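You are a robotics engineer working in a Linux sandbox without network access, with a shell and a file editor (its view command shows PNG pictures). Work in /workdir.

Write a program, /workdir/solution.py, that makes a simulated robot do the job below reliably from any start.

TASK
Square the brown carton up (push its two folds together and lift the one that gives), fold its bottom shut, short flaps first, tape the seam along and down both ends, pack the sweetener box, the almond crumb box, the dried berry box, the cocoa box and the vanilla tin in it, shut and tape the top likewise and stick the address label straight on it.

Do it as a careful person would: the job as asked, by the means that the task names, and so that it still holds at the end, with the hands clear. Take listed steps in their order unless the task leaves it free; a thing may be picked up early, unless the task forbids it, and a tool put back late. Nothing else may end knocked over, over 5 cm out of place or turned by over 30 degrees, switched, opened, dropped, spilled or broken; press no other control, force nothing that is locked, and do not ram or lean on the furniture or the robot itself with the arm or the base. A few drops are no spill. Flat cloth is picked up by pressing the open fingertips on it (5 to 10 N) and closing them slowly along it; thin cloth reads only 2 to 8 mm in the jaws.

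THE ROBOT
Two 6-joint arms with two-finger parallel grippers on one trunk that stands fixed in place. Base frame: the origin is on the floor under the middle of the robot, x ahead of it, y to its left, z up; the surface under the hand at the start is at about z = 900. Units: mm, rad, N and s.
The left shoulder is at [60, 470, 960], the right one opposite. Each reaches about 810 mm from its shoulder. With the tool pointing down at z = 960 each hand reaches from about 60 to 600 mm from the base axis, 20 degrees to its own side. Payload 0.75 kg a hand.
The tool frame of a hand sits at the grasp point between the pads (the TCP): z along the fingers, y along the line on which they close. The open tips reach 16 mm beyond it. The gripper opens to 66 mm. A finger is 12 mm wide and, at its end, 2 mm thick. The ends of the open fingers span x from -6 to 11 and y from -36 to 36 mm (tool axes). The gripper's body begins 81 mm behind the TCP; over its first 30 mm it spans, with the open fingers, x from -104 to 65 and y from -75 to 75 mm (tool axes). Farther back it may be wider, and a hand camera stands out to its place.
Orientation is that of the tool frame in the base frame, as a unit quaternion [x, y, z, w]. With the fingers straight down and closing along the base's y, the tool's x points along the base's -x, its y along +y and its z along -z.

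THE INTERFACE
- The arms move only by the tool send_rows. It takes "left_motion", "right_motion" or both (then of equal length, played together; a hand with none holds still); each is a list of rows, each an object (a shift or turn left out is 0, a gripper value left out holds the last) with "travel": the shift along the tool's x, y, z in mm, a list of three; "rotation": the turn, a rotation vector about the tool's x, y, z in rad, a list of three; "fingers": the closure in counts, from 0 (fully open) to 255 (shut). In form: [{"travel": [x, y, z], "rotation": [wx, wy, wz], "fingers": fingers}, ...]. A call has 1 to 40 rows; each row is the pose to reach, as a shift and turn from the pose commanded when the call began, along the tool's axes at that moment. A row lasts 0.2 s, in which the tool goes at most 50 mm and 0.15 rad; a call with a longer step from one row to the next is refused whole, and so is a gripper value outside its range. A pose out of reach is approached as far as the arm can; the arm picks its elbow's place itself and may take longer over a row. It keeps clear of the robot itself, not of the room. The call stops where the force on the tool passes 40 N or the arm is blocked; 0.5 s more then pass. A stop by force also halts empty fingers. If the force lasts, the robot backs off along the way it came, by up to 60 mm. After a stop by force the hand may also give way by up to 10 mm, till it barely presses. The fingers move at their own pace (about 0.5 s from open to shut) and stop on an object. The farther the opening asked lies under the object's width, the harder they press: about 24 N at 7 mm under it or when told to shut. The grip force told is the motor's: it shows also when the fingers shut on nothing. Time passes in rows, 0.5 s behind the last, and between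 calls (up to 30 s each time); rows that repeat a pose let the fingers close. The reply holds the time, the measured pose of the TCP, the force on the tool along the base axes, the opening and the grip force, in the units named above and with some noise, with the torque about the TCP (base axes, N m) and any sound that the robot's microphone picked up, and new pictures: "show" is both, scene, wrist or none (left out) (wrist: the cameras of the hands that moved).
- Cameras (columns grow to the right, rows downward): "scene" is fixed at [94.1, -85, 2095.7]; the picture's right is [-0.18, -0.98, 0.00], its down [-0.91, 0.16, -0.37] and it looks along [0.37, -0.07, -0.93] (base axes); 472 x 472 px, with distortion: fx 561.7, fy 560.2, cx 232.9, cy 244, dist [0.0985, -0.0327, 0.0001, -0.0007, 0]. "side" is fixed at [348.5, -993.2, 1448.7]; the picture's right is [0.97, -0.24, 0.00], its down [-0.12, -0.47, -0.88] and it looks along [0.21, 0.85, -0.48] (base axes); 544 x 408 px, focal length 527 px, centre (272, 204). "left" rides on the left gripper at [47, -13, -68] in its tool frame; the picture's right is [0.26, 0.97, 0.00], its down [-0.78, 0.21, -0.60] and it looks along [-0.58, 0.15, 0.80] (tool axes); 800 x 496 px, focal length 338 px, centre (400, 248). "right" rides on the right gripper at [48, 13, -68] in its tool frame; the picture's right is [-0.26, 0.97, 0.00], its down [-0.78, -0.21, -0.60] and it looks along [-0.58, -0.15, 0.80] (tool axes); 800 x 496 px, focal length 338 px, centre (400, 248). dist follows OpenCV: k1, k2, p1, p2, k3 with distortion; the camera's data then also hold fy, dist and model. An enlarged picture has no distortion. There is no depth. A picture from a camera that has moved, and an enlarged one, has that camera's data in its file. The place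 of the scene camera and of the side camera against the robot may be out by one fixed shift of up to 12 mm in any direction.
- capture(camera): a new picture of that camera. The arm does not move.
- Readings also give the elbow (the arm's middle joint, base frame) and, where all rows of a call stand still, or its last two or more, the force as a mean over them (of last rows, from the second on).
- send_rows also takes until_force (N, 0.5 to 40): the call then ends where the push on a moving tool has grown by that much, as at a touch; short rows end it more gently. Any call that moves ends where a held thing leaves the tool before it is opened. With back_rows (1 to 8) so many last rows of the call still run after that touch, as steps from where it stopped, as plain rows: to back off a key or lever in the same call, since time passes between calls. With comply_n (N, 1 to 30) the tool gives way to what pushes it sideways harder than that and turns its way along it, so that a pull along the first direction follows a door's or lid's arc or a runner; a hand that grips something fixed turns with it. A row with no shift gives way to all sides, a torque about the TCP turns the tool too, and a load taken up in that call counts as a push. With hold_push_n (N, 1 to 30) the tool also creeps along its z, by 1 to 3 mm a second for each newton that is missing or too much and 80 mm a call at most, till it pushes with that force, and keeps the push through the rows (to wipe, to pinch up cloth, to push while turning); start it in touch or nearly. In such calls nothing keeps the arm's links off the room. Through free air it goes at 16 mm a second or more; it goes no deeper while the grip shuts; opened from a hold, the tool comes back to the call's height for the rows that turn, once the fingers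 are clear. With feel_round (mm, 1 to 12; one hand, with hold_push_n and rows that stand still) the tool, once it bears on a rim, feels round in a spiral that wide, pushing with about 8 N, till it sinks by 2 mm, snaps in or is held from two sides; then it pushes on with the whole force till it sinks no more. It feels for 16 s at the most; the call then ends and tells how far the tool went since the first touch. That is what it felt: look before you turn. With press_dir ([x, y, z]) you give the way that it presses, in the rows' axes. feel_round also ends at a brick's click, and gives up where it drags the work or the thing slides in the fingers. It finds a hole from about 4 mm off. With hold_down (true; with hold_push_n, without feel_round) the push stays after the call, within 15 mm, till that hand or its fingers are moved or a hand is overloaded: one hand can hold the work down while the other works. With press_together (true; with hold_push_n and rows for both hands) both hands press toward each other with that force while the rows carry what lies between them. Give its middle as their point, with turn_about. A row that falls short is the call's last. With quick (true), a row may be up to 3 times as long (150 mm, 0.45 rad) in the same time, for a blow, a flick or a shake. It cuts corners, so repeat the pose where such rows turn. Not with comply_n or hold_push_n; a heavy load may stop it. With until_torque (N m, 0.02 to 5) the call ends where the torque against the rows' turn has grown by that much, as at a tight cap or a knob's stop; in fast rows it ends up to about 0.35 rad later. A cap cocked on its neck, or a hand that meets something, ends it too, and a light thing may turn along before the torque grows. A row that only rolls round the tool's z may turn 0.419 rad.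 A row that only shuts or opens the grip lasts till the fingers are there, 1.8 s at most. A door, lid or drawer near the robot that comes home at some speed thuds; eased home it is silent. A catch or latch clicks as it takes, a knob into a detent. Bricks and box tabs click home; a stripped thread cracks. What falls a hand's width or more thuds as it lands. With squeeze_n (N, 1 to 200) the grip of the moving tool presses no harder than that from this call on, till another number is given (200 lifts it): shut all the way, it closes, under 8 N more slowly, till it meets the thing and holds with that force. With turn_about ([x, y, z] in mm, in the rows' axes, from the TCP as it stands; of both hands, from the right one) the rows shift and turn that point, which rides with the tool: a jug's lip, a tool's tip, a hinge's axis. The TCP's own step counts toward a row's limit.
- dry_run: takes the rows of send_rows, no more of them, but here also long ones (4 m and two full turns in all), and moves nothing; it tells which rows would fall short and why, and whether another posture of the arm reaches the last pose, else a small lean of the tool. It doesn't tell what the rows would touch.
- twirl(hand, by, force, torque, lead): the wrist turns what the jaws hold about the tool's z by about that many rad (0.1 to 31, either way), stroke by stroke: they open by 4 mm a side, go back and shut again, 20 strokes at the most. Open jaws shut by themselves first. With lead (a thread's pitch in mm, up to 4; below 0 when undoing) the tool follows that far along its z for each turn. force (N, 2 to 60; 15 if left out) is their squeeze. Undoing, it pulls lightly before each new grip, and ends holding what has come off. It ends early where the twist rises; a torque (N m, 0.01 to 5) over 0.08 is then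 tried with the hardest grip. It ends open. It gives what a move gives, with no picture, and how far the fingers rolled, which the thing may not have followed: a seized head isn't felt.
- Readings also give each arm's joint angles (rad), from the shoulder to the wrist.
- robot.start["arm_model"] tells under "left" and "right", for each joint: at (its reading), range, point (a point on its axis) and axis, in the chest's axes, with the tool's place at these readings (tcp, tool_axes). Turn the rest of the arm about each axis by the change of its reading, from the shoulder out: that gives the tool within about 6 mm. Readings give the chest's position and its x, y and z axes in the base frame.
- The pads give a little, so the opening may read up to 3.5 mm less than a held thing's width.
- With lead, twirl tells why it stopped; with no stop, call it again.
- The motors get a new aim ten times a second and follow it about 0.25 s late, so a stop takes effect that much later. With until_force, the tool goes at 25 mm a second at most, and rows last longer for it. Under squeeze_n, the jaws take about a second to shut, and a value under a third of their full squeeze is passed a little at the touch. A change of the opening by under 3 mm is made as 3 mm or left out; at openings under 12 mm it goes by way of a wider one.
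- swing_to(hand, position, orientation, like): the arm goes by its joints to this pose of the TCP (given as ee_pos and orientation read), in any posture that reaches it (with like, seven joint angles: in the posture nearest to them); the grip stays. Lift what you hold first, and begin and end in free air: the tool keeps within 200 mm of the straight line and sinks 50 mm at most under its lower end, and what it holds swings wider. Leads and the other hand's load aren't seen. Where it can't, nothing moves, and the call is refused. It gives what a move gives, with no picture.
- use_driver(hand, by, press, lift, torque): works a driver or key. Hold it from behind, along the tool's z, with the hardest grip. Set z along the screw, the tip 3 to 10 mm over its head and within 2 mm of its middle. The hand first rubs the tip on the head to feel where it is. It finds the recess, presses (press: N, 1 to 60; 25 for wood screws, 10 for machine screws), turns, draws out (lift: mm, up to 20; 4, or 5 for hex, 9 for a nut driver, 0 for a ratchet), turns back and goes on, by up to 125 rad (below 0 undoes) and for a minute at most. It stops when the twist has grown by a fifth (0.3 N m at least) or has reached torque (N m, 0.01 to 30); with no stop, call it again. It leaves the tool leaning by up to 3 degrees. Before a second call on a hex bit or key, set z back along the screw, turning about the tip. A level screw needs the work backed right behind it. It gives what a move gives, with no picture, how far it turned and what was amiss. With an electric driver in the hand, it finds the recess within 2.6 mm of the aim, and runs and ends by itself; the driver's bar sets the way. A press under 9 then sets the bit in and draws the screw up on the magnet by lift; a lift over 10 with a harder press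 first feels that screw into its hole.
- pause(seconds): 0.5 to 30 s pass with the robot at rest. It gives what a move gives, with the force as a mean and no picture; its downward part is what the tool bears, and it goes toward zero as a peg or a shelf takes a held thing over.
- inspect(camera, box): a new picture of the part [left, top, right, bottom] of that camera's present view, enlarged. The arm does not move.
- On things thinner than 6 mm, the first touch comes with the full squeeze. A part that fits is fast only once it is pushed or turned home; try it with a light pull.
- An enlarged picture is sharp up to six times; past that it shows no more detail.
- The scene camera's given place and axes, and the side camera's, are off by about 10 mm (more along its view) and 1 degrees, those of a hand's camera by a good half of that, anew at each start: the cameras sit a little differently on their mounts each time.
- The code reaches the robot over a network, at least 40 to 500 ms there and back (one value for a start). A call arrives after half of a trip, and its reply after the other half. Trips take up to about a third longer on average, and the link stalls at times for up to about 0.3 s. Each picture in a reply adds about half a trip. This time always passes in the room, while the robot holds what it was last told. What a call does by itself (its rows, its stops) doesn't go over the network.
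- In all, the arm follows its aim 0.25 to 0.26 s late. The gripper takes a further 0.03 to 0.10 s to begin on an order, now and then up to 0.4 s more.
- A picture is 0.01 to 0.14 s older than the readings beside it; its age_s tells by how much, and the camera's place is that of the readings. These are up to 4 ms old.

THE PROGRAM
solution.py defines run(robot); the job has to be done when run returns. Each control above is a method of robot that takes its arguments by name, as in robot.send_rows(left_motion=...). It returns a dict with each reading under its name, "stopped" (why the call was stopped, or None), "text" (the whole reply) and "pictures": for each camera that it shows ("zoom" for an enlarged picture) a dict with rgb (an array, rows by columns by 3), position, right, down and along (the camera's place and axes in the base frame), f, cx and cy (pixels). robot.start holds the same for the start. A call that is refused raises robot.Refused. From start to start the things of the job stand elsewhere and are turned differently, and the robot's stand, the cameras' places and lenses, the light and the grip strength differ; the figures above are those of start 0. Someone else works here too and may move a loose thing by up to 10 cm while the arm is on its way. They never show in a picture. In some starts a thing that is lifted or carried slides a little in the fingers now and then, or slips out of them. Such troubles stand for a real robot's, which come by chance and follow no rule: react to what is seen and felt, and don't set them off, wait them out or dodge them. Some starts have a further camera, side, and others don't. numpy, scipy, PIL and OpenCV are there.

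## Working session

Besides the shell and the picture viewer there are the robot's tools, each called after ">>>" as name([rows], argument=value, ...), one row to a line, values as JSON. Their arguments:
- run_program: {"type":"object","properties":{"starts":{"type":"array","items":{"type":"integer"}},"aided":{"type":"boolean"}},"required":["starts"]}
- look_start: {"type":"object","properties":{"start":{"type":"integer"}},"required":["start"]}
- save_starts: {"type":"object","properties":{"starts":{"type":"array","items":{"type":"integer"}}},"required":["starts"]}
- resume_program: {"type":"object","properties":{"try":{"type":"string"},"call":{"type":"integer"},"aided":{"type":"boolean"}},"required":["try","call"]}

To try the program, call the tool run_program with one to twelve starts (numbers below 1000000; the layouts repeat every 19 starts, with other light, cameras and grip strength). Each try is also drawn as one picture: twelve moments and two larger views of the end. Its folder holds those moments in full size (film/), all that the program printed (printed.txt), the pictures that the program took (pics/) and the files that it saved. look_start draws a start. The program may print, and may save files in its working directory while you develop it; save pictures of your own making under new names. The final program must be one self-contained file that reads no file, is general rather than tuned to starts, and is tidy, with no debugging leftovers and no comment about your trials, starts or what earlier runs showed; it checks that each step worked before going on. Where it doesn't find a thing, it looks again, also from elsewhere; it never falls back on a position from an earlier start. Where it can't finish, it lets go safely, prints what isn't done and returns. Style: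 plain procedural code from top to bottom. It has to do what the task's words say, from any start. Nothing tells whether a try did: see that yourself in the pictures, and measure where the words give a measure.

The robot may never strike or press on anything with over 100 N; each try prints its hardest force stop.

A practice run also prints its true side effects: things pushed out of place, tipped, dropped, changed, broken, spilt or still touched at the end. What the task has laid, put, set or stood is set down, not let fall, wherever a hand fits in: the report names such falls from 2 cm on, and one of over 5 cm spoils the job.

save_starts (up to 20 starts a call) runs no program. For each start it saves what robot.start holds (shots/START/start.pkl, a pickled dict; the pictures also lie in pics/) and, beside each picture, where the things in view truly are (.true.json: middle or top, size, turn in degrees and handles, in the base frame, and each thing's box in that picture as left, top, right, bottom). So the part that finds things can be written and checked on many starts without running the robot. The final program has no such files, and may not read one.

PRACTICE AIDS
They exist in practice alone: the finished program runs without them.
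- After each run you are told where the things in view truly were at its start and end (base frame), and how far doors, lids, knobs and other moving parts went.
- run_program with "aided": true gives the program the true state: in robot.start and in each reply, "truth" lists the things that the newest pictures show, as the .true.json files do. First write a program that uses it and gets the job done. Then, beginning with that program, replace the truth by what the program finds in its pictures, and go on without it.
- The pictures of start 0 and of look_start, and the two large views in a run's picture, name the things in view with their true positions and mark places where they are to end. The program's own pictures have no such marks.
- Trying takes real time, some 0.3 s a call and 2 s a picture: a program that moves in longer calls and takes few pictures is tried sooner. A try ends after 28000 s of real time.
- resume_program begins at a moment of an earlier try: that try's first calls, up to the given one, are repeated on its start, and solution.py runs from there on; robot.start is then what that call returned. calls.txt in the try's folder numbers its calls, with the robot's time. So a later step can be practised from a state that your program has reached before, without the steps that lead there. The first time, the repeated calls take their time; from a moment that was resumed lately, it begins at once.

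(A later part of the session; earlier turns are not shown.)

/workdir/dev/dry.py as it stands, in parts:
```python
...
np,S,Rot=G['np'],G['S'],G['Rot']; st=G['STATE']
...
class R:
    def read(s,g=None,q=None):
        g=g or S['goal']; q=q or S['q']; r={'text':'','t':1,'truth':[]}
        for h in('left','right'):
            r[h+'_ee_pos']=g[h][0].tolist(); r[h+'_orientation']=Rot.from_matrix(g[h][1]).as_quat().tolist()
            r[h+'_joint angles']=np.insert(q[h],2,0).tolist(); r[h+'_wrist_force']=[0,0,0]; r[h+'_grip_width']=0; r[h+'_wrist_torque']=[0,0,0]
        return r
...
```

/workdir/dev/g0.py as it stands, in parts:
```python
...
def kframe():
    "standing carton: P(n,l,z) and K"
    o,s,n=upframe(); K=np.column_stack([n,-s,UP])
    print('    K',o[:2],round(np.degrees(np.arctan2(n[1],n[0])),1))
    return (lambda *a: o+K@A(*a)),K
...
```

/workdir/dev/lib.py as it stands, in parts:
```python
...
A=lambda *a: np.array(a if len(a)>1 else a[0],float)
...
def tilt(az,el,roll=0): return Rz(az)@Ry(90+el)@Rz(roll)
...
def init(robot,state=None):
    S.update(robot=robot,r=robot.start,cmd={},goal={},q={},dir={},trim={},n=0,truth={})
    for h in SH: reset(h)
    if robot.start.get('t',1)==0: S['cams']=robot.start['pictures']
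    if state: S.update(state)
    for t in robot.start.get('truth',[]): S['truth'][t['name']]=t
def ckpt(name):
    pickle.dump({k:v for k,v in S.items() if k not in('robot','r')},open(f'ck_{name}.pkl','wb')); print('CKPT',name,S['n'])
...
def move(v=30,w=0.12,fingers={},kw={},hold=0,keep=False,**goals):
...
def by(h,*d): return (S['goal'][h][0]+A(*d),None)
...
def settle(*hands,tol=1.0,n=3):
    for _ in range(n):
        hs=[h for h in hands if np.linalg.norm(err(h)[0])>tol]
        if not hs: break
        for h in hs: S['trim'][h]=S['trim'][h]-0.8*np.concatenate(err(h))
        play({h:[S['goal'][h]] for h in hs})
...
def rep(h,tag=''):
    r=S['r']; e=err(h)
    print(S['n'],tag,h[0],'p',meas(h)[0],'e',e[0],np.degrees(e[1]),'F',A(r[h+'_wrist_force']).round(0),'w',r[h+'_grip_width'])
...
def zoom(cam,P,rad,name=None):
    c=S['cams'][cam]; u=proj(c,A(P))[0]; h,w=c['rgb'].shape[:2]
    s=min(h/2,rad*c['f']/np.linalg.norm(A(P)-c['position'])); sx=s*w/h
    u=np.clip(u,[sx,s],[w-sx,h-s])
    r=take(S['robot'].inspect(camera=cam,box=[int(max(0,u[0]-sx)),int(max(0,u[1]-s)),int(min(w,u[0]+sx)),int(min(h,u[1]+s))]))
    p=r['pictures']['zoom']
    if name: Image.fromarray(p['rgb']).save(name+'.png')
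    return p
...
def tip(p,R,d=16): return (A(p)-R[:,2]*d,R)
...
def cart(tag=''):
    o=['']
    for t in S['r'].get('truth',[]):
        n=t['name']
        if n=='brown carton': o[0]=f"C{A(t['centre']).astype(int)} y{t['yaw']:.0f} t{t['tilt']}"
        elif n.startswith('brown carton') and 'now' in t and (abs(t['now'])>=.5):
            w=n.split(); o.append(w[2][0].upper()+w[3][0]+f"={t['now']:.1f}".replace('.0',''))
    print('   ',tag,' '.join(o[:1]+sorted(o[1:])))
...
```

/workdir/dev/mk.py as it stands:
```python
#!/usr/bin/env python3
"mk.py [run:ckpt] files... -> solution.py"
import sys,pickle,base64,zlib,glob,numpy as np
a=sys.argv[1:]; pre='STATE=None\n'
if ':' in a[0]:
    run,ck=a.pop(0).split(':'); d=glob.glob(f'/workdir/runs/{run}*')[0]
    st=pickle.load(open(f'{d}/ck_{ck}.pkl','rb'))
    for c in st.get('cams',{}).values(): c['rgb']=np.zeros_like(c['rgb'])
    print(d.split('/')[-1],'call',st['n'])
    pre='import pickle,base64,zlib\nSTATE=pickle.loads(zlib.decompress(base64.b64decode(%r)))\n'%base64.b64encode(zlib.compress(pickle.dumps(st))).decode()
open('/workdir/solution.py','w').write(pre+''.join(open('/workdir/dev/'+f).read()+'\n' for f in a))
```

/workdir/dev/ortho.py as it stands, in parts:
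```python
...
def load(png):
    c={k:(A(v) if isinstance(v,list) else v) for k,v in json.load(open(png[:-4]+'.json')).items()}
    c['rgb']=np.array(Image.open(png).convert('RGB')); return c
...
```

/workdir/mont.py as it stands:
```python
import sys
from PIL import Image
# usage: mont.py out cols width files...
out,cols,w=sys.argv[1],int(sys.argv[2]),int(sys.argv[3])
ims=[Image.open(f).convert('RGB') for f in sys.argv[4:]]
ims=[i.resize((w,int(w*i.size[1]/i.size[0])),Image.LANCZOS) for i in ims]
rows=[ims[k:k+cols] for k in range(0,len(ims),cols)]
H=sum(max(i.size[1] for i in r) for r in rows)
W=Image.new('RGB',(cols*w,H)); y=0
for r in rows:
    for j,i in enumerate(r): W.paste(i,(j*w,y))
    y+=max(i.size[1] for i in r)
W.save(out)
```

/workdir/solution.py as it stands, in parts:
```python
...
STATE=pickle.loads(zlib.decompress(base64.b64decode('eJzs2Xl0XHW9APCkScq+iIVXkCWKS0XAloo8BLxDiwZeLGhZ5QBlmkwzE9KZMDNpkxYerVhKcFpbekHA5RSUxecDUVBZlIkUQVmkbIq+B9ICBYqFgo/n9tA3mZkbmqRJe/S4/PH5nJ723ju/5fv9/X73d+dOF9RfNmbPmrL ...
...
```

View /workdir/pics/m.png

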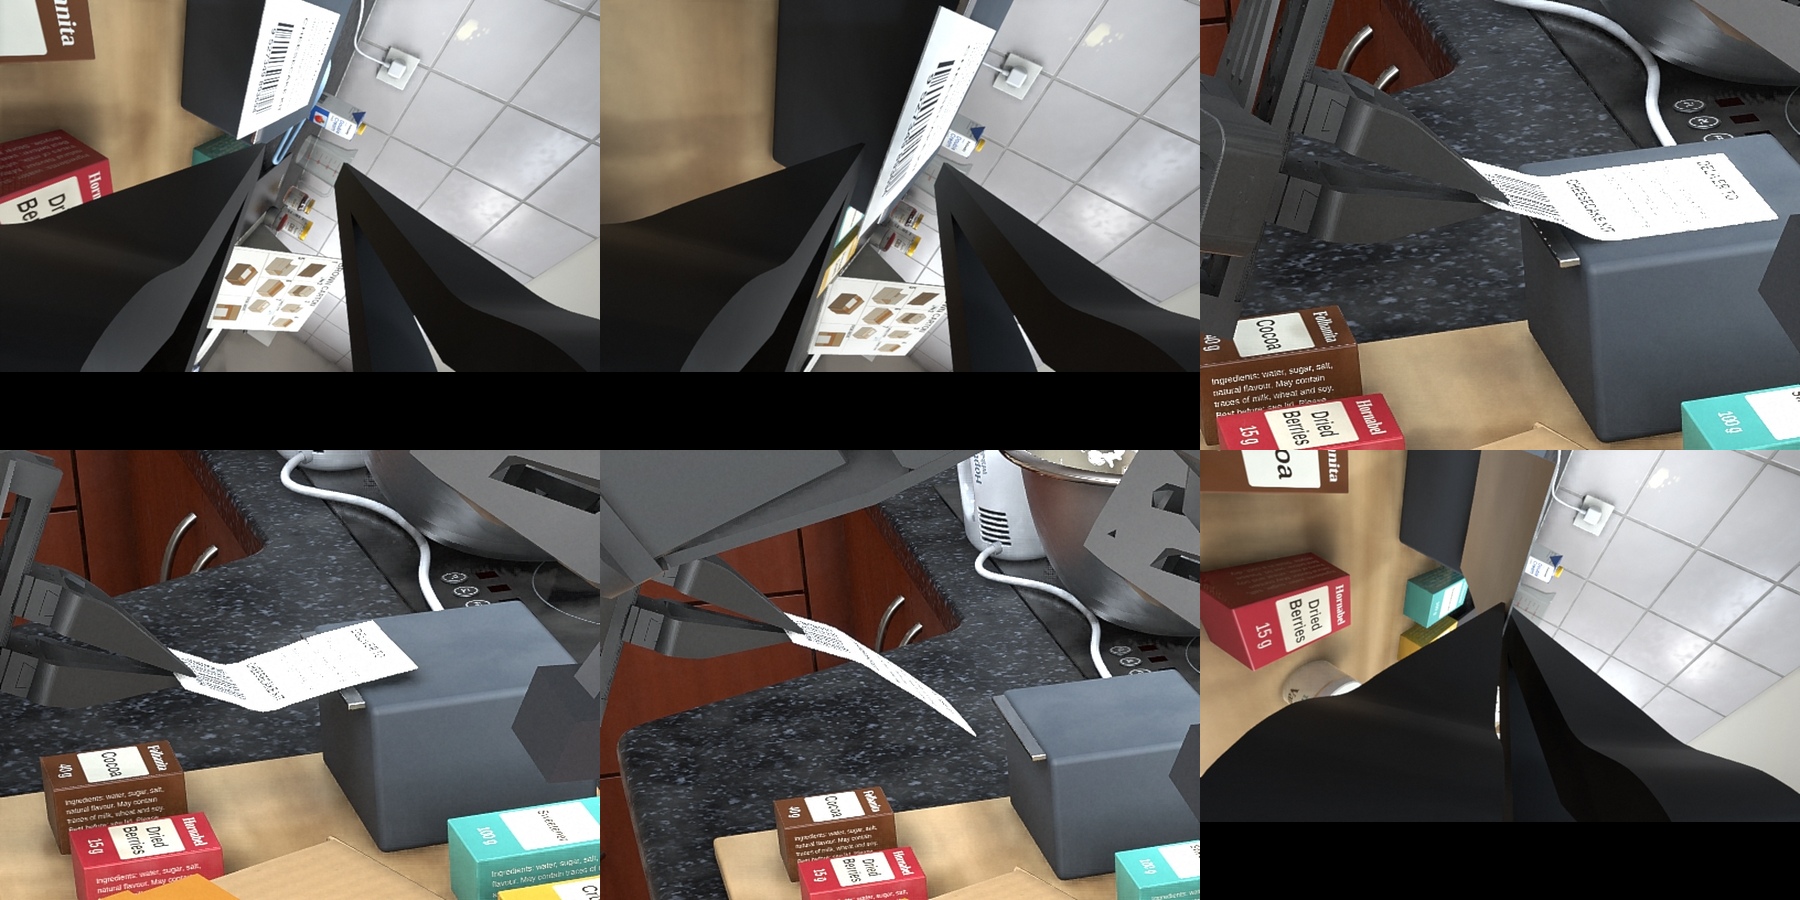

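```bash
cd /workdir/dev; cat > e23.py <<'E'
def lab(tag=''):
    for t in S['r'].get('truth',[]):
        if t['name']=='address label': print('   ',tag,'label',{k:v for k,v in t.items() if k not in('name','box','size')})
def run(robot):
    init(robot,STATE)
    P,K=kframe(); H=1071; R=K@tilt(-90,22,90)
    move(left=by('left',0,0,120),v=25); move(left=tip(P(0,40,H+100),R),v=25); settle('left'); lab(); ckpt('over')
    move(left=tip(P(0,24,H+58),R),v=8); lab(); move(left=[tip(P(0,36,H+30),R),tip(P(0,43,H+4),R)],v=5); rep('left'); lab(); zoom('side',P(0,20,H),110,'s0')
    move(left=by('left',0,0,5),fingers={'left':215}); rep('left'); lab(); zoom('side',P(0,20,H),110,'s1')
    move(left=by('left',K@A(0,35,0)),v=4); rep('left'); lab(); zoom('side',P(0,20,H),110,'s2')
    move(left=by('left',K@A(0,40,30)),v=10); lab(); cart(); zoom('side',P(0,20,H),110,'s3'); ckpt('laid')
E
./mk.py 050:got lib.py g0.py g1.py e23.py; python3 dry.py | tail -5
```

```text
050_start16 call 241
run : move(left=by('left',0,0,120),v=25); move(left=tip(P(0,40,H+100),R),v=25); settle('left'); lab(); ckpt('over')
ValueError('left cannot reach [ 358.9 -183.7 1177. ] z=[ 30.6 -87.5 -37.5] d=609 q=[ 1.1  0.6  0.7  0.1  0.7 -1.7] -> []')
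```

>>> resume_program(try="050_start16", call=241, aided=true)

```text
start 16: the program crashed; ended at 692 s after 1 calls; force stops 0; side effects: parcel label is still touched; parcel gun is still touched; picture: runs/051_start16/film.png
truly, at the start (base frame, mm): brown carton middle [475.0, -195.0, 902.0], turned -90.0 degrees; sweetener box middle [560.0, 120.0, 932.0], turned -90.0 degrees; brown carton inside top [432.0, -195.0, 976.0], turned -90.0 degrees; almond crumb box middle [560.0, 40.0, 932.0], turned -90.0 degrees; dried berry box middle [385.0, 175.0, 931.0], turned -90.0 degrees; cocoa box middle [385.0, 265.0, 931.0], turned -90.0 degrees; vanilla tin middle [400.0, 80.0, 934.0], turned -90.0 degrees; address label middle [521.0, 250.0, 989.0], turned -90.0 degrees; brown carton left bottom flap middle [393.0, -162.0, 908.0], turned to 0.0 degrees (shut 90.0, open 0.0); brown carton front bottom flap middle [389.0, -195.0, 902.0], turned to 0.0 degrees (shut 90.0, open 0.0); brown carton left wall middle [475.0, -162.0, 908.0], turned to 2.0 degrees (shut 90.0, open 0.0); brown carton back bottom flap middle [389.0, -340.0, 911.0], turned to 0.0 degrees (shut 90.0, open 0.0); brown carton left top flap middle [556.0, -162.0, 908.0], turned to 0.0 degrees (shut 90.0, open 0.0); brown carton right bottom flap middle [393.0, -373.0, 904.0], turned to -0.0 degrees (shut 90.0, open 0.0); brown carton front top flap middle [560.0, -195.0, 902.0], turned to 0.0 degrees (shut 90.0, open 0.0); brown carton back wall middle [475.0, -340.0, 911.0], turned to 178.0 degrees (shut 90.0, open 0.0)
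truly, at the end (base frame, mm): brown carton middle [307.0, -260.0, 1021.0], turned -69.0 degrees; sweetener box middle [560.0, 120.0, 932.0], turned -90.0 degrees; brown carton inside top [376.0, -233.0, 1064.0], turned -69.0 degrees; almond crumb box middle [560.0, 40.0, 932.0], turned -90.0 degrees; dried berry box middle [385.0, 175.0, 931.0], turned -90.0 degrees; cocoa box middle [385.0, 265.0, 931.0], turned -90.0 degrees; vanilla tin middle [400.0, 80.0, 934.0], turned -90.0 degrees; address label middle [414.0, 256.0, 1153.0], turned -88.0 degrees; red tape gun middle [471.0, -487.0, 1190.0], turned 12.0 degrees; brown carton right bottom flap middle [403.0, -300.0, 1066.0], turned to 90.0 degrees (shut 90.0, open 0.0); brown carton right wall middle [415.0, -335.0, 1021.0], turned to 88.2 degrees (shut 90.0, open 0.0); label feeder middle [547.0, 250.0, 951.0], turned -90.0 degrees; brown carton back bottom flap middle [413.0, -224.0, 1069.0], turned to 90.3 degrees (shut 90.0, open 0.0); brown carton front bottom flap middle [341.0, -247.0, 1069.0], turned to 90.2 degrees (shut 90.0, open 0.0); pastry board middle [470.0, 165.0, 907.0], turned -90.0 degrees; brown carton right top flap middle [415.0, -335.0, 940.0], turned to 0.7 degrees (shut 90.0, open 0.0)
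truly, parts that move: brown carton left bottom flap turns from 90 (shut) to 0 (open) degrees: 0 at the start, 0 to 90.9 on the way, 90.9 at the end; brown carton front bottom flap turns from 90 (shut) to 0 (open) degrees: 0 at the start, 0 to 90.2 on the way, 90.2 at the end; brown carton left wall turns from 90 (shut) to 0 (open) degrees: 2 at the start, 2 to 88.2 on the way, 88.2 at the end; brown carton back bottom flap turns from 90 (shut) to 0 (open) degrees: 0 at the start, 0 to 90.3 on the way, 90.3 at the end; brown carton left top flap turns from 90 (shut) to 0 (open) degrees: 0 at the start, -0.8 to 0 on the way, -0.8 at the end; brown carton right bottom flap turns from 90 (shut) to 0 (open) degrees: -0 at the start, -0 to 90 on the way, 90 at the end; brown carton front top flap turns from 90 (shut) to 0 (open) degrees: 0 at the start, 0 to 0 on the way, 0 at the end; brown carton back wall turns from 90 (shut) to 0 (open) degrees: 178 at the start, 91.8 to 178 on the way, 91.8 at the end
    K [ 377.  -235.5] 19.3
Traceback (most recent call last):
  File "solution.py", line 333, in run
    move(left=by('left',0,0,120),v=25); move(left=tip(P(0,40,H+100),R),v=25); settle('left'); lab(); ckpt('over')
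                                        ~~~~^^^^^^^^^^^^^^^^^^^^^^^^^^^^^^^^
  File "solution.py", line 135, in move
    return play(paths,fingers,keep,**kw)
  File "solution.py", line 97, in play
    for h,path in paths.items(): cm[h],st[h]=commands(h,(list(path)+[path[-1]]*n)[:n],keep)
                                             ~~~~~~~~^^^^^^^^^^^^^^^^^^^^^^^^^^^^^^^^^^^^^^
  File "solution.py", line 91, in commands
    if qn is None or np.abs(qn-q).max()>0.9: raise ValueError(f'{h} cannot reach {p} z={R[:,2]*100} d={wdist(h,p,R):.0f} q={q} -> {iks(h,p,R)}')
                                             ^^^^^^^^^^^^^^^^^^^^^^^^^^^^^^^^^^^^^^^^^^^^^^^^^^^^^^^^^^^^^^^^^^^^^^^^^^^^^^^^^^^^^^^^^^^^^^^^^^^
ValueError: left cannot reach [ 358.9 -183.7 1177. ] z=[ 30.6 -87.5 -37.5] d=609 q=[ 1.1  0.6  0.7  0.1  0.7 -1.7] -> []
```

```bash
cd /workdir; python3 mont.py pics/m.png 4 450 runs/051_start16/s[0-5].png
```

```text
Traceback (most recent call last):
  File "/workdir/mont.py", line 5, in <module>
    ims=[Image.open(f).convert('RGB') for f in sys.argv[4:]]
         ~~~~~~~~~~^^^
FileNotFoundError: [Errno 2] No such file or directory: 'runs/051_start16/s[0-5].png'
```

View /workdir/pics/m.png

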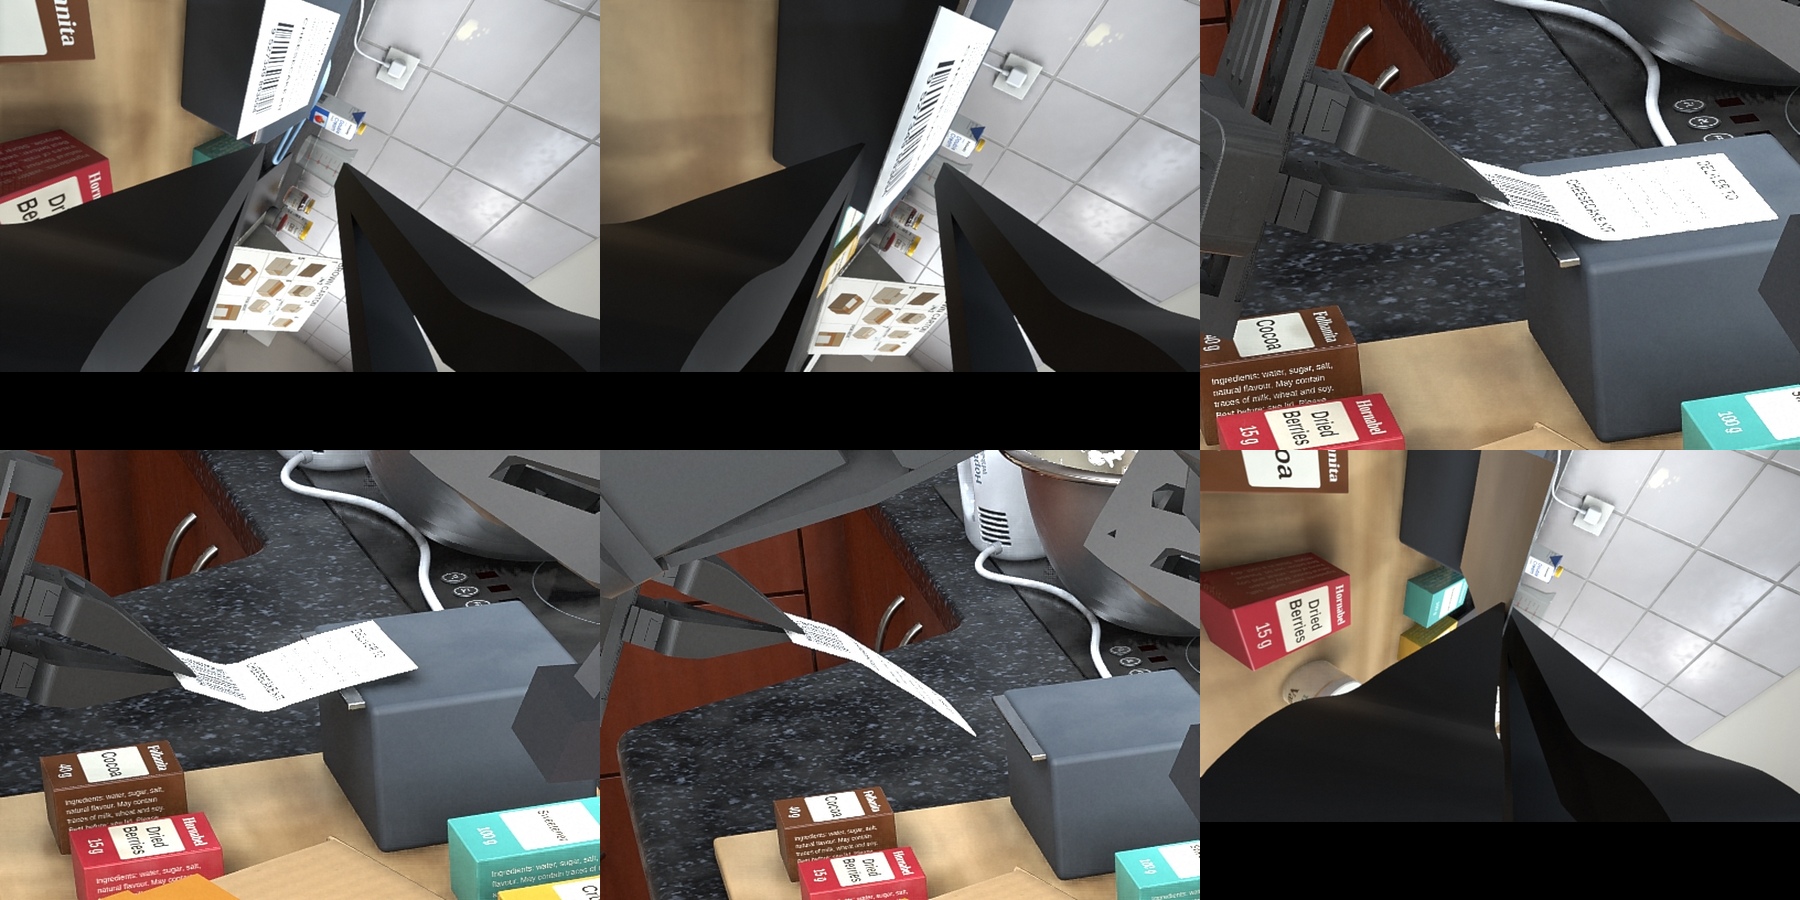

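```bash
cd /workdir/dev; python3 - <<'E'
s=open('e23.py').read()
s=s.replace("move(left=tip(P(0,40,H+100),R),v=25)","move(left=tip(P(0,70,H+80),K@tilt(-90,15,90)),v=25)")
s=s.replace("move(left=tip(P(0,24,H+58),R),v=8)","move(left=tip(P(0,52,H+50),K@tilt(-90,15,90)),v=8)").replace("P(0,36,H+30)","P(0,60,H+25)").replace("P(0,43,H+4)","P(0,65,H+4)")
open('e23.py','w').write(s)
E
./mk.py 050:got lib.py g0.py g1.py e23.py; python3 dry.py | tail -5
```

```text
050_start16 call 241
dry ok 7 calls
```

>>> resume_program(try="050_start16", call=241, aided=true)

```text
start 16: the program ran to its end; ended at 714 s after 14 calls; force stops 0; side effects: parcel label is still touched; parcel gun is still touched; picture: runs/052_start16/film.png
truly, at the start (base frame, mm): brown carton middle [475.0, -195.0, 902.0], turned -90.0 degrees; sweetener box middle [560.0, 120.0, 932.0], turned -90.0 degrees; brown carton inside top [432.0, -195.0, 976.0], turned -90.0 degrees; almond crumb box middle [560.0, 40.0, 932.0], turned -90.0 degrees; dried berry box middle [385.0, 175.0, 931.0], turned -90.0 degrees; cocoa box middle [385.0, 265.0, 931.0], turned -90.0 degrees; vanilla tin middle [400.0, 80.0, 934.0], turned -90.0 degrees; address label middle [521.0, 250.0, 989.0], turned -90.0 degrees; brown carton left bottom flap middle [393.0, -162.0, 908.0], turned to 0.0 degrees (shut 90.0, open 0.0); brown carton front bottom flap middle [389.0, -195.0, 902.0], turned to 0.0 degrees (shut 90.0, open 0.0); brown carton left wall middle [475.0, -162.0, 908.0], turned to 2.0 degrees (shut 90.0, open 0.0); brown carton back bottom flap middle [389.0, -340.0, 911.0], turned to 0.0 degrees (shut 90.0, open 0.0); brown carton left top flap middle [556.0, -162.0, 908.0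], turned to 0.0 degrees (shut 90.0, open 0.0); brown carton right bottom flap middle [393.0, -373.0, 904.0], turned to -0.0 degrees (shut 90.0, open 0.0); brown carton front top flap middle [560.0, -195.0, 902.0], turned to 0.0 degrees (shut 90.0, open 0.0); brown carton back wall middle [475.0, -340.0, 911.0], turned to 178.0 degrees (shut 90.0, open 0.0)
truly, at the end (base frame, mm): brown carton middle [268.0, -174.0, 1021.0], turned -77.0 degrees; sweetener box middle [560.0, 120.0, 932.0], turned -90.0 degrees; brown carton inside top [340.0, -156.0, 1064.0], turned -77.0 degrees; almond crumb box middle [560.0, 40.0, 932.0], turned -90.0 degrees; dried berry box middle [385.0, 175.0, 931.0], turned -90.0 degrees; cocoa box middle [385.0, 265.0, 931.0], turned -90.0 degrees; vanilla tin middle [400.0, 80.0, 934.0], turned -90.0 degrees; address label middle [345.0, -144.0, 1090.0], turned -165.0 degrees; brown carton left bottom flap middle [323.0, -91.0, 1065.0], turned to 90.8 degrees (shut 90.0, open 0.0); red tape gun middle [472.0, -487.0, 1190.0], turned 11.0 degrees; brown carton front bottom flap middle [304.0, -165.0, 1070.0], turned to 90.1 degrees (shut 90.0, open 0.0); brown carton back bottom flap middle [377.0, -152.0, 1070.0], turned to 90.2 degrees (shut 90.0, open 0.0); brown carton left wall middle [316.0, -55.0, 1021.0], turned to 88.2 degrees (shut 90.0, open 0.0); brown carton back wall middle [413.0, -143.0, 1022.0], turned to 91.8 degrees (shut 90.0, open 0.0); brown carton right bottom flap middle [358.0, -226.0, 1066.0], turned to 89.9 degrees (shut 90.0, open 0.0); brown carton left top flap middle [316.0, -54.0, 940.0], turned to -0.8 degrees (shut 90.0, open 0.0)
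truly, parts that move: brown carton left bottom flap turns from 90 (shut) to 0 (open) degrees: 0 at the start, 0 to 90.9 on the way, 90.8 at the end; brown carton front bottom flap turns from 90 (shut) to 0 (open) degrees: 0 at the start, 0 to 90.2 on the way, 90.1 at the end; brown carton left wall turns from 90 (shut) to 0 (open) degrees: 2 at the start, 2 to 88.2 on the way, 88.2 at the end; brown carton back bottom flap turns from 90 (shut) to 0 (open) degrees: 0 at the start, 0 to 90.3 on the way, 90.2 at the end; brown carton left top flap turns from 90 (shut) to 0 (open) degrees: 0 at the start, -0.8 to 0 on the way, -0.8 at the end; brown carton right bottom flap turns from 90 (shut) to 0 (open) degrees: -0 at the start, -0 to 90 on the way, 89.9 at the end; brown carton front top flap turns from 90 (shut) to 0 (open) degrees: 0 at the start, 0 to 0 on the way, 0 at the end; brown carton back wall turns from 90 (shut) to 0 (open) degrees: 178 at the start, 91.8 to 178 on the way, 91.8 at the end
    K [ 377.  -235.5] 19.3
     label {'centre': [374.0, -205.0, 1129.0], 'yaw': -158.0, 'tilt': 30, 'foot_top_z': [1102.0, 1157.0]}
CKPT over 246
     label {'centre': [379.0, -222.0, 1105.0], 'yaw': -158.0, 'tilt': 30, 'foot_top_z': [1078.0, 1132.0]}
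248  l p [ 350.7 -160.6 1083.1] e [ 0.1 -0.5  2.1] [-0.2 -0.5  0.2] F [  7. -13.   4.] w 0.3
     label {'centre': [378.0, -217.0, 1079.0], 'yaw': -158.0, 'tilt': 2, 'foot_top_z': [1071.0, 1087.0]}
250  l p [ 349.6 -160.5 1084.3] e [-1.  -0.4 -1.7] [ 0.3  0.1 -0.1] F [-2.  1. -4.] w 10.2
     label {'centre': [377.0, -215.0, 1078.0], 'yaw': -158.0, 'tilt': 3, 'foot_top_z': [1071.0, 1084.0]}
252  l p [ 338.  -128.2 1081.3] e [-1.1 -1.1 -4.7] [ 0.4 -0.2 -0.3] F [  7. -11.  -0.] w 10.2
     label {'centre': [363.0, -185.0, 1076.0], 'yaw': -161.0, 'tilt': 5, 'foot_top_z': [1071.0, 1081.0]}
     label {'centre': [345.0, -144.0, 1091.0], 'yaw': -165.0, 'tilt': 36, 'foot_top_z': [1071.0, 1110.0]}
     C[ 268 -174 1021] y-77 t90 Bb=90.2 Bw=91.8 Fb=90.1 Lb=90.8 Lt=-0.8 Lw=88.2 Rb=89.9
CKPT laid 255
```

```bash
cd /workdir; rm pics/m.png; python3 mont.py pics/m.png 4 450 runs/052_start16/s[0-5].png
```

```text
(no output)
```

View /workdir/pics/m.png

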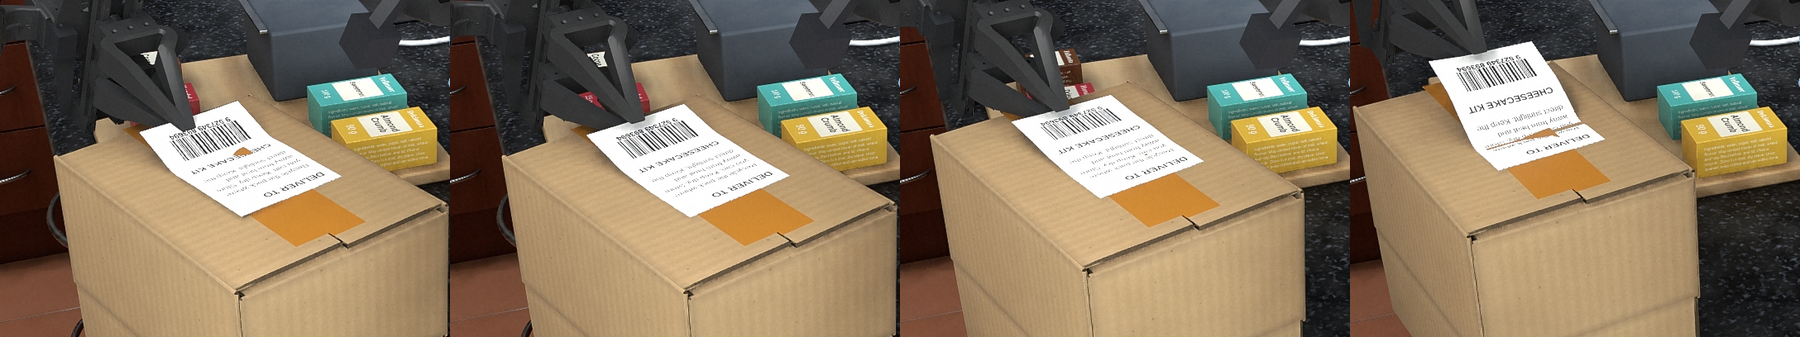

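```bash
cd /workdir
for r in 014 015 016 019 034; do echo "## $r"; sed -n '/^def run/,$p' runs/${r}_start16/solution.py; done; grep -v "^ *$" runs/016_start16/printed.txt | cut -c1-150 | head -40
```

```text
## 014
def run(robot):
    init(robot,STATE)
    C,a,es,eu=cframe(); print(C(0,0,0),a)
    RR=tilt(a,30,-90); sd=1 if RR[2,1]<0 else -1
    RL=tilt(-65,45,0); pl=C(12,-30,907)
    print(clear('left',*tip(pl,RL),world()),wdist('left',*tip(pl,RL)))
    move(left=tip(pl+A(0,0,120),RL),right=fing(C(178,-140,1020),RR,sd),fingers={'left':255},v=45)
    move(left=tip(pl+A(0,0,15),RL),right=fing(C(178,-140,915),RR,sd),v=25)
    settle('left','right')
    touch('left',-UP,30); rep('left','top')
    move(left=by('left',0,0,-12),keep=True); rep('left','press')
    touch('right',-UP,30); rep('right','table'); z0=meas('right')[0][2]
    S['z0']=z0
    p=S['goal']['right'][0].copy(); p[2]=z0+4.5
    move(right=(p+A(0,0,3),None)); move(right=(p,None)); settle('right',tol=.7); rep('right'); cart()
    ckpt('a')
    zoom('side',C(178,-120,905),50,'s0'); shot('right','w0')
    for k in range(3):
        move(right=by('right',*(eu*9)),v=4,keep=True); rep('right'); cart()
    zoom('side',C(178,-120,905),50,'s1'); shot('right','w1')
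    for k in range(5):
        move(right=by('right',*(eu*12)),v=4,keep=True); rep('right'); cart()
    zoom('side',C(178,-60,905),200,'s2')

## 015
def run(robot):
    init(robot,STATE)
    C,a,es,eu=cframe()
    move(right=by('right',*(eu*87)),v=6,keep=True); rep('right'); cart()
    ckpt('in')
    move(left=by('left',0,0,40))
    cart('left off')
    for k in range(6):
        move(right=by('right',0,0,10),v=4,keep=True); rep('right'); cart()
    zoom('side',C(178,-60,905),200,'s2')
    for k in range(3):
        move(right=by('right',0,0,-20),v=4,keep=True); rep('right'); cart()

## 016
def run(robot):
    init(robot,STATE)
    C,a,es,eu=cframe()
    move(left=by('left',0,20,40))
    grip('right',255); rep('right'); cart('pinch')
    p,R=S['goal']['right']
    loc=A((p-C(0,0,0))@es,(p-C(0,0,0))@eu); print('tcp s,u',loc)
    R1=Rz(-a)@R; o=A(440,-55,0)
    p1=o+A(loc[1],-loc[0],p[2])
    move(right=(p1,R1),v=8,w=.03); settle('right'); rep('right'); cart('moved')
    RL=S['goal']['left'][1]
    C,a,es,eu=cframe()
    move(left=[tip(C(-15,-40,950),RL),tip(C(-15,-40,915),RL)]); touch('left',-UP,30); 
    move(left=(meas('left')[0]+A(0,0,2),None)); settle('left'); move(left=by('left',*(es*13)),v=4,keep=True); rep('left'); cart()
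    ckpt('held')
    print(T('back wall'),T('back bottom flap'))
    for th in [10,20,30,45,60,75,90,100]:
        t=np.radians(th)
        move(right=(p1+es*145*(np.cos(t)-1)-es*3+UP*(145*np.sin(t)-12),None),v=8,keep=True); rep('right',th); cart()
        if th==20: zoom('side',C(178,-60,905),200,'s1')
    ckpt('sq')
    zoom('side',C(100,-60,960),200,'s2')
    p,R=S['goal']['right']
    grip('right',150); cart('open')
    move(right=by('right',*(-R[:,2]*70)),v=10); cart('out')
    take(robot.pause(seconds=5)); cart()
    zoom('side',C(100,-60,960),200,'s3')

## 019
def run(robot):
    init(robot,STATE)
    R0=Rz(7)@S['goal']['right'][1]
    def at(th,b,dz=0):
        a=np.radians(th+b); br=np.radians(b)
        s=145*np.cos(a)+31*np.cos(br); z=145*np.sin(a)+31*np.sin(br)
        return (A(335,-260-s,912+z+dz),Rx(-b)@R0)
    move(right=at(56,55,40),v=20,w=.08); cart()
    move(right=[at(56,55),at(75,45),at(95,30),at(115,15),at(130,5)],v=10,w=.05); rep('right'); cart('130')
    zoom('side',A(400,-200,1000),220,'s1')
    move(right=[at(110,5),at(75,5,30)],v=10); cart('hang')
    move(right=[at(75,35,20),at(75,35),at(100,25),at(130,5),at(155,0)],v=10,w=.05); rep('right'); cart('155')
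    move(right=[at(130,0),at(110,0),at(80,0,30)],v=10); cart('hang')
    move(right=[at(85,30,20),at(85,30),at(105,20),at(130,5),at(155,0),at(178,0)],v=10,w=.05); rep('right'); cart('178')
    zoom('side',A(400,-200,950),220,'s2')
    move(right=[at(155,0),at(130,0),at(110,0),at(85,0,30)],v=10); cart('hang')
    ckpt('over')

## 034
def run(robot):
    init(robot,STATE)
    move(right=by('right',0,0,140),v=20)
    R=Rz(8)@frame([0,0,-1],[-1,0,0])
    move(right=[(A(370,-240,1215),Ry(-30)@R),(A(410,-230,1175),Ry(-8)@R)],v=20,w=.08)
    move(right=(A(440,-225,1137),Ry(-3)@R),v=15,w=.08); cart()
    touch('right',-UP,50); rep('right'); cart()
    move(right=by('right',0,0,4)); grip('right',190); cart('open'); 
    move(right=(A(432,-228,1165),Ry(-10)@R),v=15); cart('out'); P,K=kframe()
    move(right=(P(0,-100,1190),K@tilt(0,83,0)),left=(A(300,200,1150),None),v=30)
    ckpt('stand')
    shortflap('right',1066)
    ckpt('r')
    shortflap('left',1066)
    ckpt('l')
    zoom('side',P(0,0,1080),200,'s1')

25  r p [ 426.4 -266.1  944.2] e [1.3 1.9 2.7] [ 0.1 -0.5  0.4] F [-4. -1.  0.] w 3.4
    pinch C[ 515 -182  910] y-82 t5 Bb=-18.2 Bw=178 Lt=-0.8 Lw=2 Rw=2
tcp s,u [170.  -91.8]
29  r p [ 347.2 -225.3  938.9] e [-1.  -0.3 -2.6] [-0.5  0.4  0.1] F [ 4.  3. -3.] w 3.4
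    moved C[ 453 -162  905] y-95 t3 Bb=-21.8 Bw=178 Lt=-1.5 Lw=2 Rw=2
39  l p [420.5 -39.7 920.5] e [1.1 1.  3. ] [-0.  -0.1  0.1] F [-8. 12.  1.] w 0.0
     C[ 453 -164  905] y-95 t3 Bb=-22.2 Bw=178 Lt=-1.6 Lw=2 Rw=2
CKPT held 39
{'name': 'brown carton back wall', 'centre': [440.0, -308.0, 914.0], 'moves': 'turns', 'axis': [-0.99, 0.09, 0.05], 'pivot': [430.0, -413.0, 912.0], '
40 10 r p [ 347.8 -225.1  950.2] e [-0.8 -5.3 -4.5] [-1.1  0.6 -0.8] F [ 1. -5. -7.] w 3.1
     C[ 453 -165  908] y-96 t4 Bb=-22.4 Bw=176.4 Lt=-2.3 Lw=3.6 Rw=3.6
41 20 r p [ 349.4 -221.   973.6] e [ 0.2 -7.7 -5.5] [-1.4  0.8 -1.2] F [ 0. -6. -6.] w 2.9
     C[ 453 -165  910] y-96 t4 Bb=-22.6 Bw=168.4 Lt=-2.3 Lw=11.6 Rw=11.6
43 30 r p [ 352.5 -213.1  997.9] e [  2.4 -10.4  -4.1] [-1.3  0.7 -1.5] F [ 2. -5. -6.] w 2.9
     C[ 453 -165  910] y-96 t5 Bb=-22.9 Bw=159.2 Lt=-2.1 Lw=20.8 Rw=20.8
44 45 r p [ 355.8 -189.6 1031.4] e [ 3.7 -9.9 -0.6] [-0.7  0.  -1.7] F [ -2. -12.  -2.] w 2.9
     C[ 453 -165  908] y-97 t4 Bb=-22.9 Bw=141.9 Lt=-1.4 Lw=38.1 Rw=38.1
45 60 r p [ 358.3 -160.1 1054.6] e [  3.6 -10.3  -0.5] [-0.6 -0.3 -1.4] F [ -1. -11.   0.] w 3.2
     C[ 454 -164  907] y-97 t3 Bb=-22.9 Bw=126.4 Ft=2.2 Lt=-1.4 Lw=53.6
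46 75 r p [ 361.5 -122.2 1071.9] e [ 3.7 -7.2  2.3] [-0.5 -0.3 -0.8] F [ -2. -10.  -0.] w 3.2
     C[ 455 -165  906] y-97 t2 Bb=-24.1 Bw=108.6 Ft=1.3 Lt=-1.4 Lw=71.4
47 90 r p [ 365.1  -84.2 1077.6] e [ 4.  -6.6  3.1] [-0.5 -0.4 -0.6] F [ -2. -12.  -2.] w 3.2
     C[ 455 -167  906] y-96 t2 Bb=-24.4 Bt=-1.3 Bw=92.3 Ft=1.3 Lt=-1.3 Lw=87.7
48 100 r p [ 368.2  -64.5 1076.4] e [  4.9 -12.    4.1] [-0.6 -0.4 -1.6] F [ -5. -18.  -0.] w 3.2
     C[ 454 -167  906] y-97 t2 Bb=-24.4 Bt=-1.3 Bw=84.9 Ft=1.3 Lt=-1.3 Lw=95.1
CKPT sq 48
    open C[ 437 -176  902] y-104 t0 Bb=-11.2 Bw=140.5 Fb=0.5 Ft=1.2 Lt=-1.3 Lw=39.5
    out C[ 437 -176  902] y-104 t0 Bb=-11.2 Bw=140.5 Fb=0.5 Ft=1.2 Lt=-1.3 Lw=39.5
     C[ 437 -176  902] y-104 t0 Bb=-11.2 Bw=140.5 Fb=0.5 Ft=1.2 Lt=-1.3 Lw=39.5
```

```bash
cd /workdir; python3 - <<'E'
import json,pickle,numpy as np
for s in range(19):
    tr={}
    for c in('scene','side'):
        t=json.load(open(f'shots/{s}/pics/000_{c}.true.json'))
        for x in (t if isinstance(t,list) else t['things']): tr[x['name']]=x
    st=pickle.load(open(f'shots/{s}/start.pkl','rb')); c=st['pictures']['scene']
    g=tr.get('red tape gun',{}); b=tr.get('pastry board',{})
    print(s,'C',tr['brown carton']['centre'][:2],tr['brown carton']['yaw'],'S',tr['sweetener box']['centre'],'board',b.get('centre'),b.get('yaw'),'gun',g.get('centre'),g.get('yaw'),'cam',np.round(c['position']),round(c['f']),c['rgb'].shape[:2])
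E
```

```text
0 C [514.0, -238.0] -83.0 S [610.0, 70.0, 932.0] board None None gun None None cam [  94.  -85. 2096.] 562 (472, 472)
1 C [464.0, -244.0] -109.0 S [560.0, 20.0, 932.0] board None None gun None None cam [ 179. -321. 2061.] 464 (472, 472)
2 C [493.0, -273.0] -87.0 S [560.0, 20.0, 932.0] board None None gun None None cam [ 624. -123. 2170.] 560 (472, 472)
3 C [523.0, -230.0] -79.0 S [610.0, 70.0, 932.0] board [520.0, 115.0, 907.0] -90.0 gun None None cam [ 139.  -91. 2110.] 560 (472, 472)
4 C [504.0, -224.0] -106.0 S [610.0, 70.0, 932.0] board None None gun None None cam [ 187. -107. 2125.] 552 (472, 472)
5 C [482.0, -299.0] -89.0 S [560.0, 20.0, 932.0] board None None gun None None cam [ 103. -109. 2146.] 592 (472, 472)
6 C [412.0, -75.0] -95.0 S [560.0, 220.0, 932.0] board [470.0, 265.0, 907.0] -90.0 gun [467.0, -423.0, 929.0] 0.0 cam [ 193. -270. 1939.] 450 (472, 472)
7 C [412.0, -304.0] -60.0 S [560.0, 20.0, 932.0] board None None gun None None cam [ 377. -117. 2196.] 440 (472, 472)
8 C [494.0, -268.0] -84.0 S [530.0, 5.0, 932.0] board None None gun None None cam [ 163. -281. 2056.] 484 (472, 472)
9 C [440.0, -281.0] -70.0 S [560.0, 20.0, 932.0] board None None gun None None cam [  25. -233. 2112.] 533 (472, 472)
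10 C [417.0, -149.0] -79.0 S [560.0, 120.0, 932.0] board [470.0, 165.0, 907.0] -90.0 gun None None cam [ 228. -380. 1954.] 452 (472, 472)
11 C [427.0, -237.0] -95.0 S [560.0, 120.0, 932.0] board None None gun None None cam [ 147.  -85. 2118.] 536 (472, 472)
12 C [458.0, -230.0] -77.0 S [560.0, 120.0, 932.0] board None None gun None None cam [  44.  -18. 2083.] 314 (472, 472)Traceback (most recent call last):
  File "<stdin>", line 9, in <module>
KeyError: 'brown carton'
```

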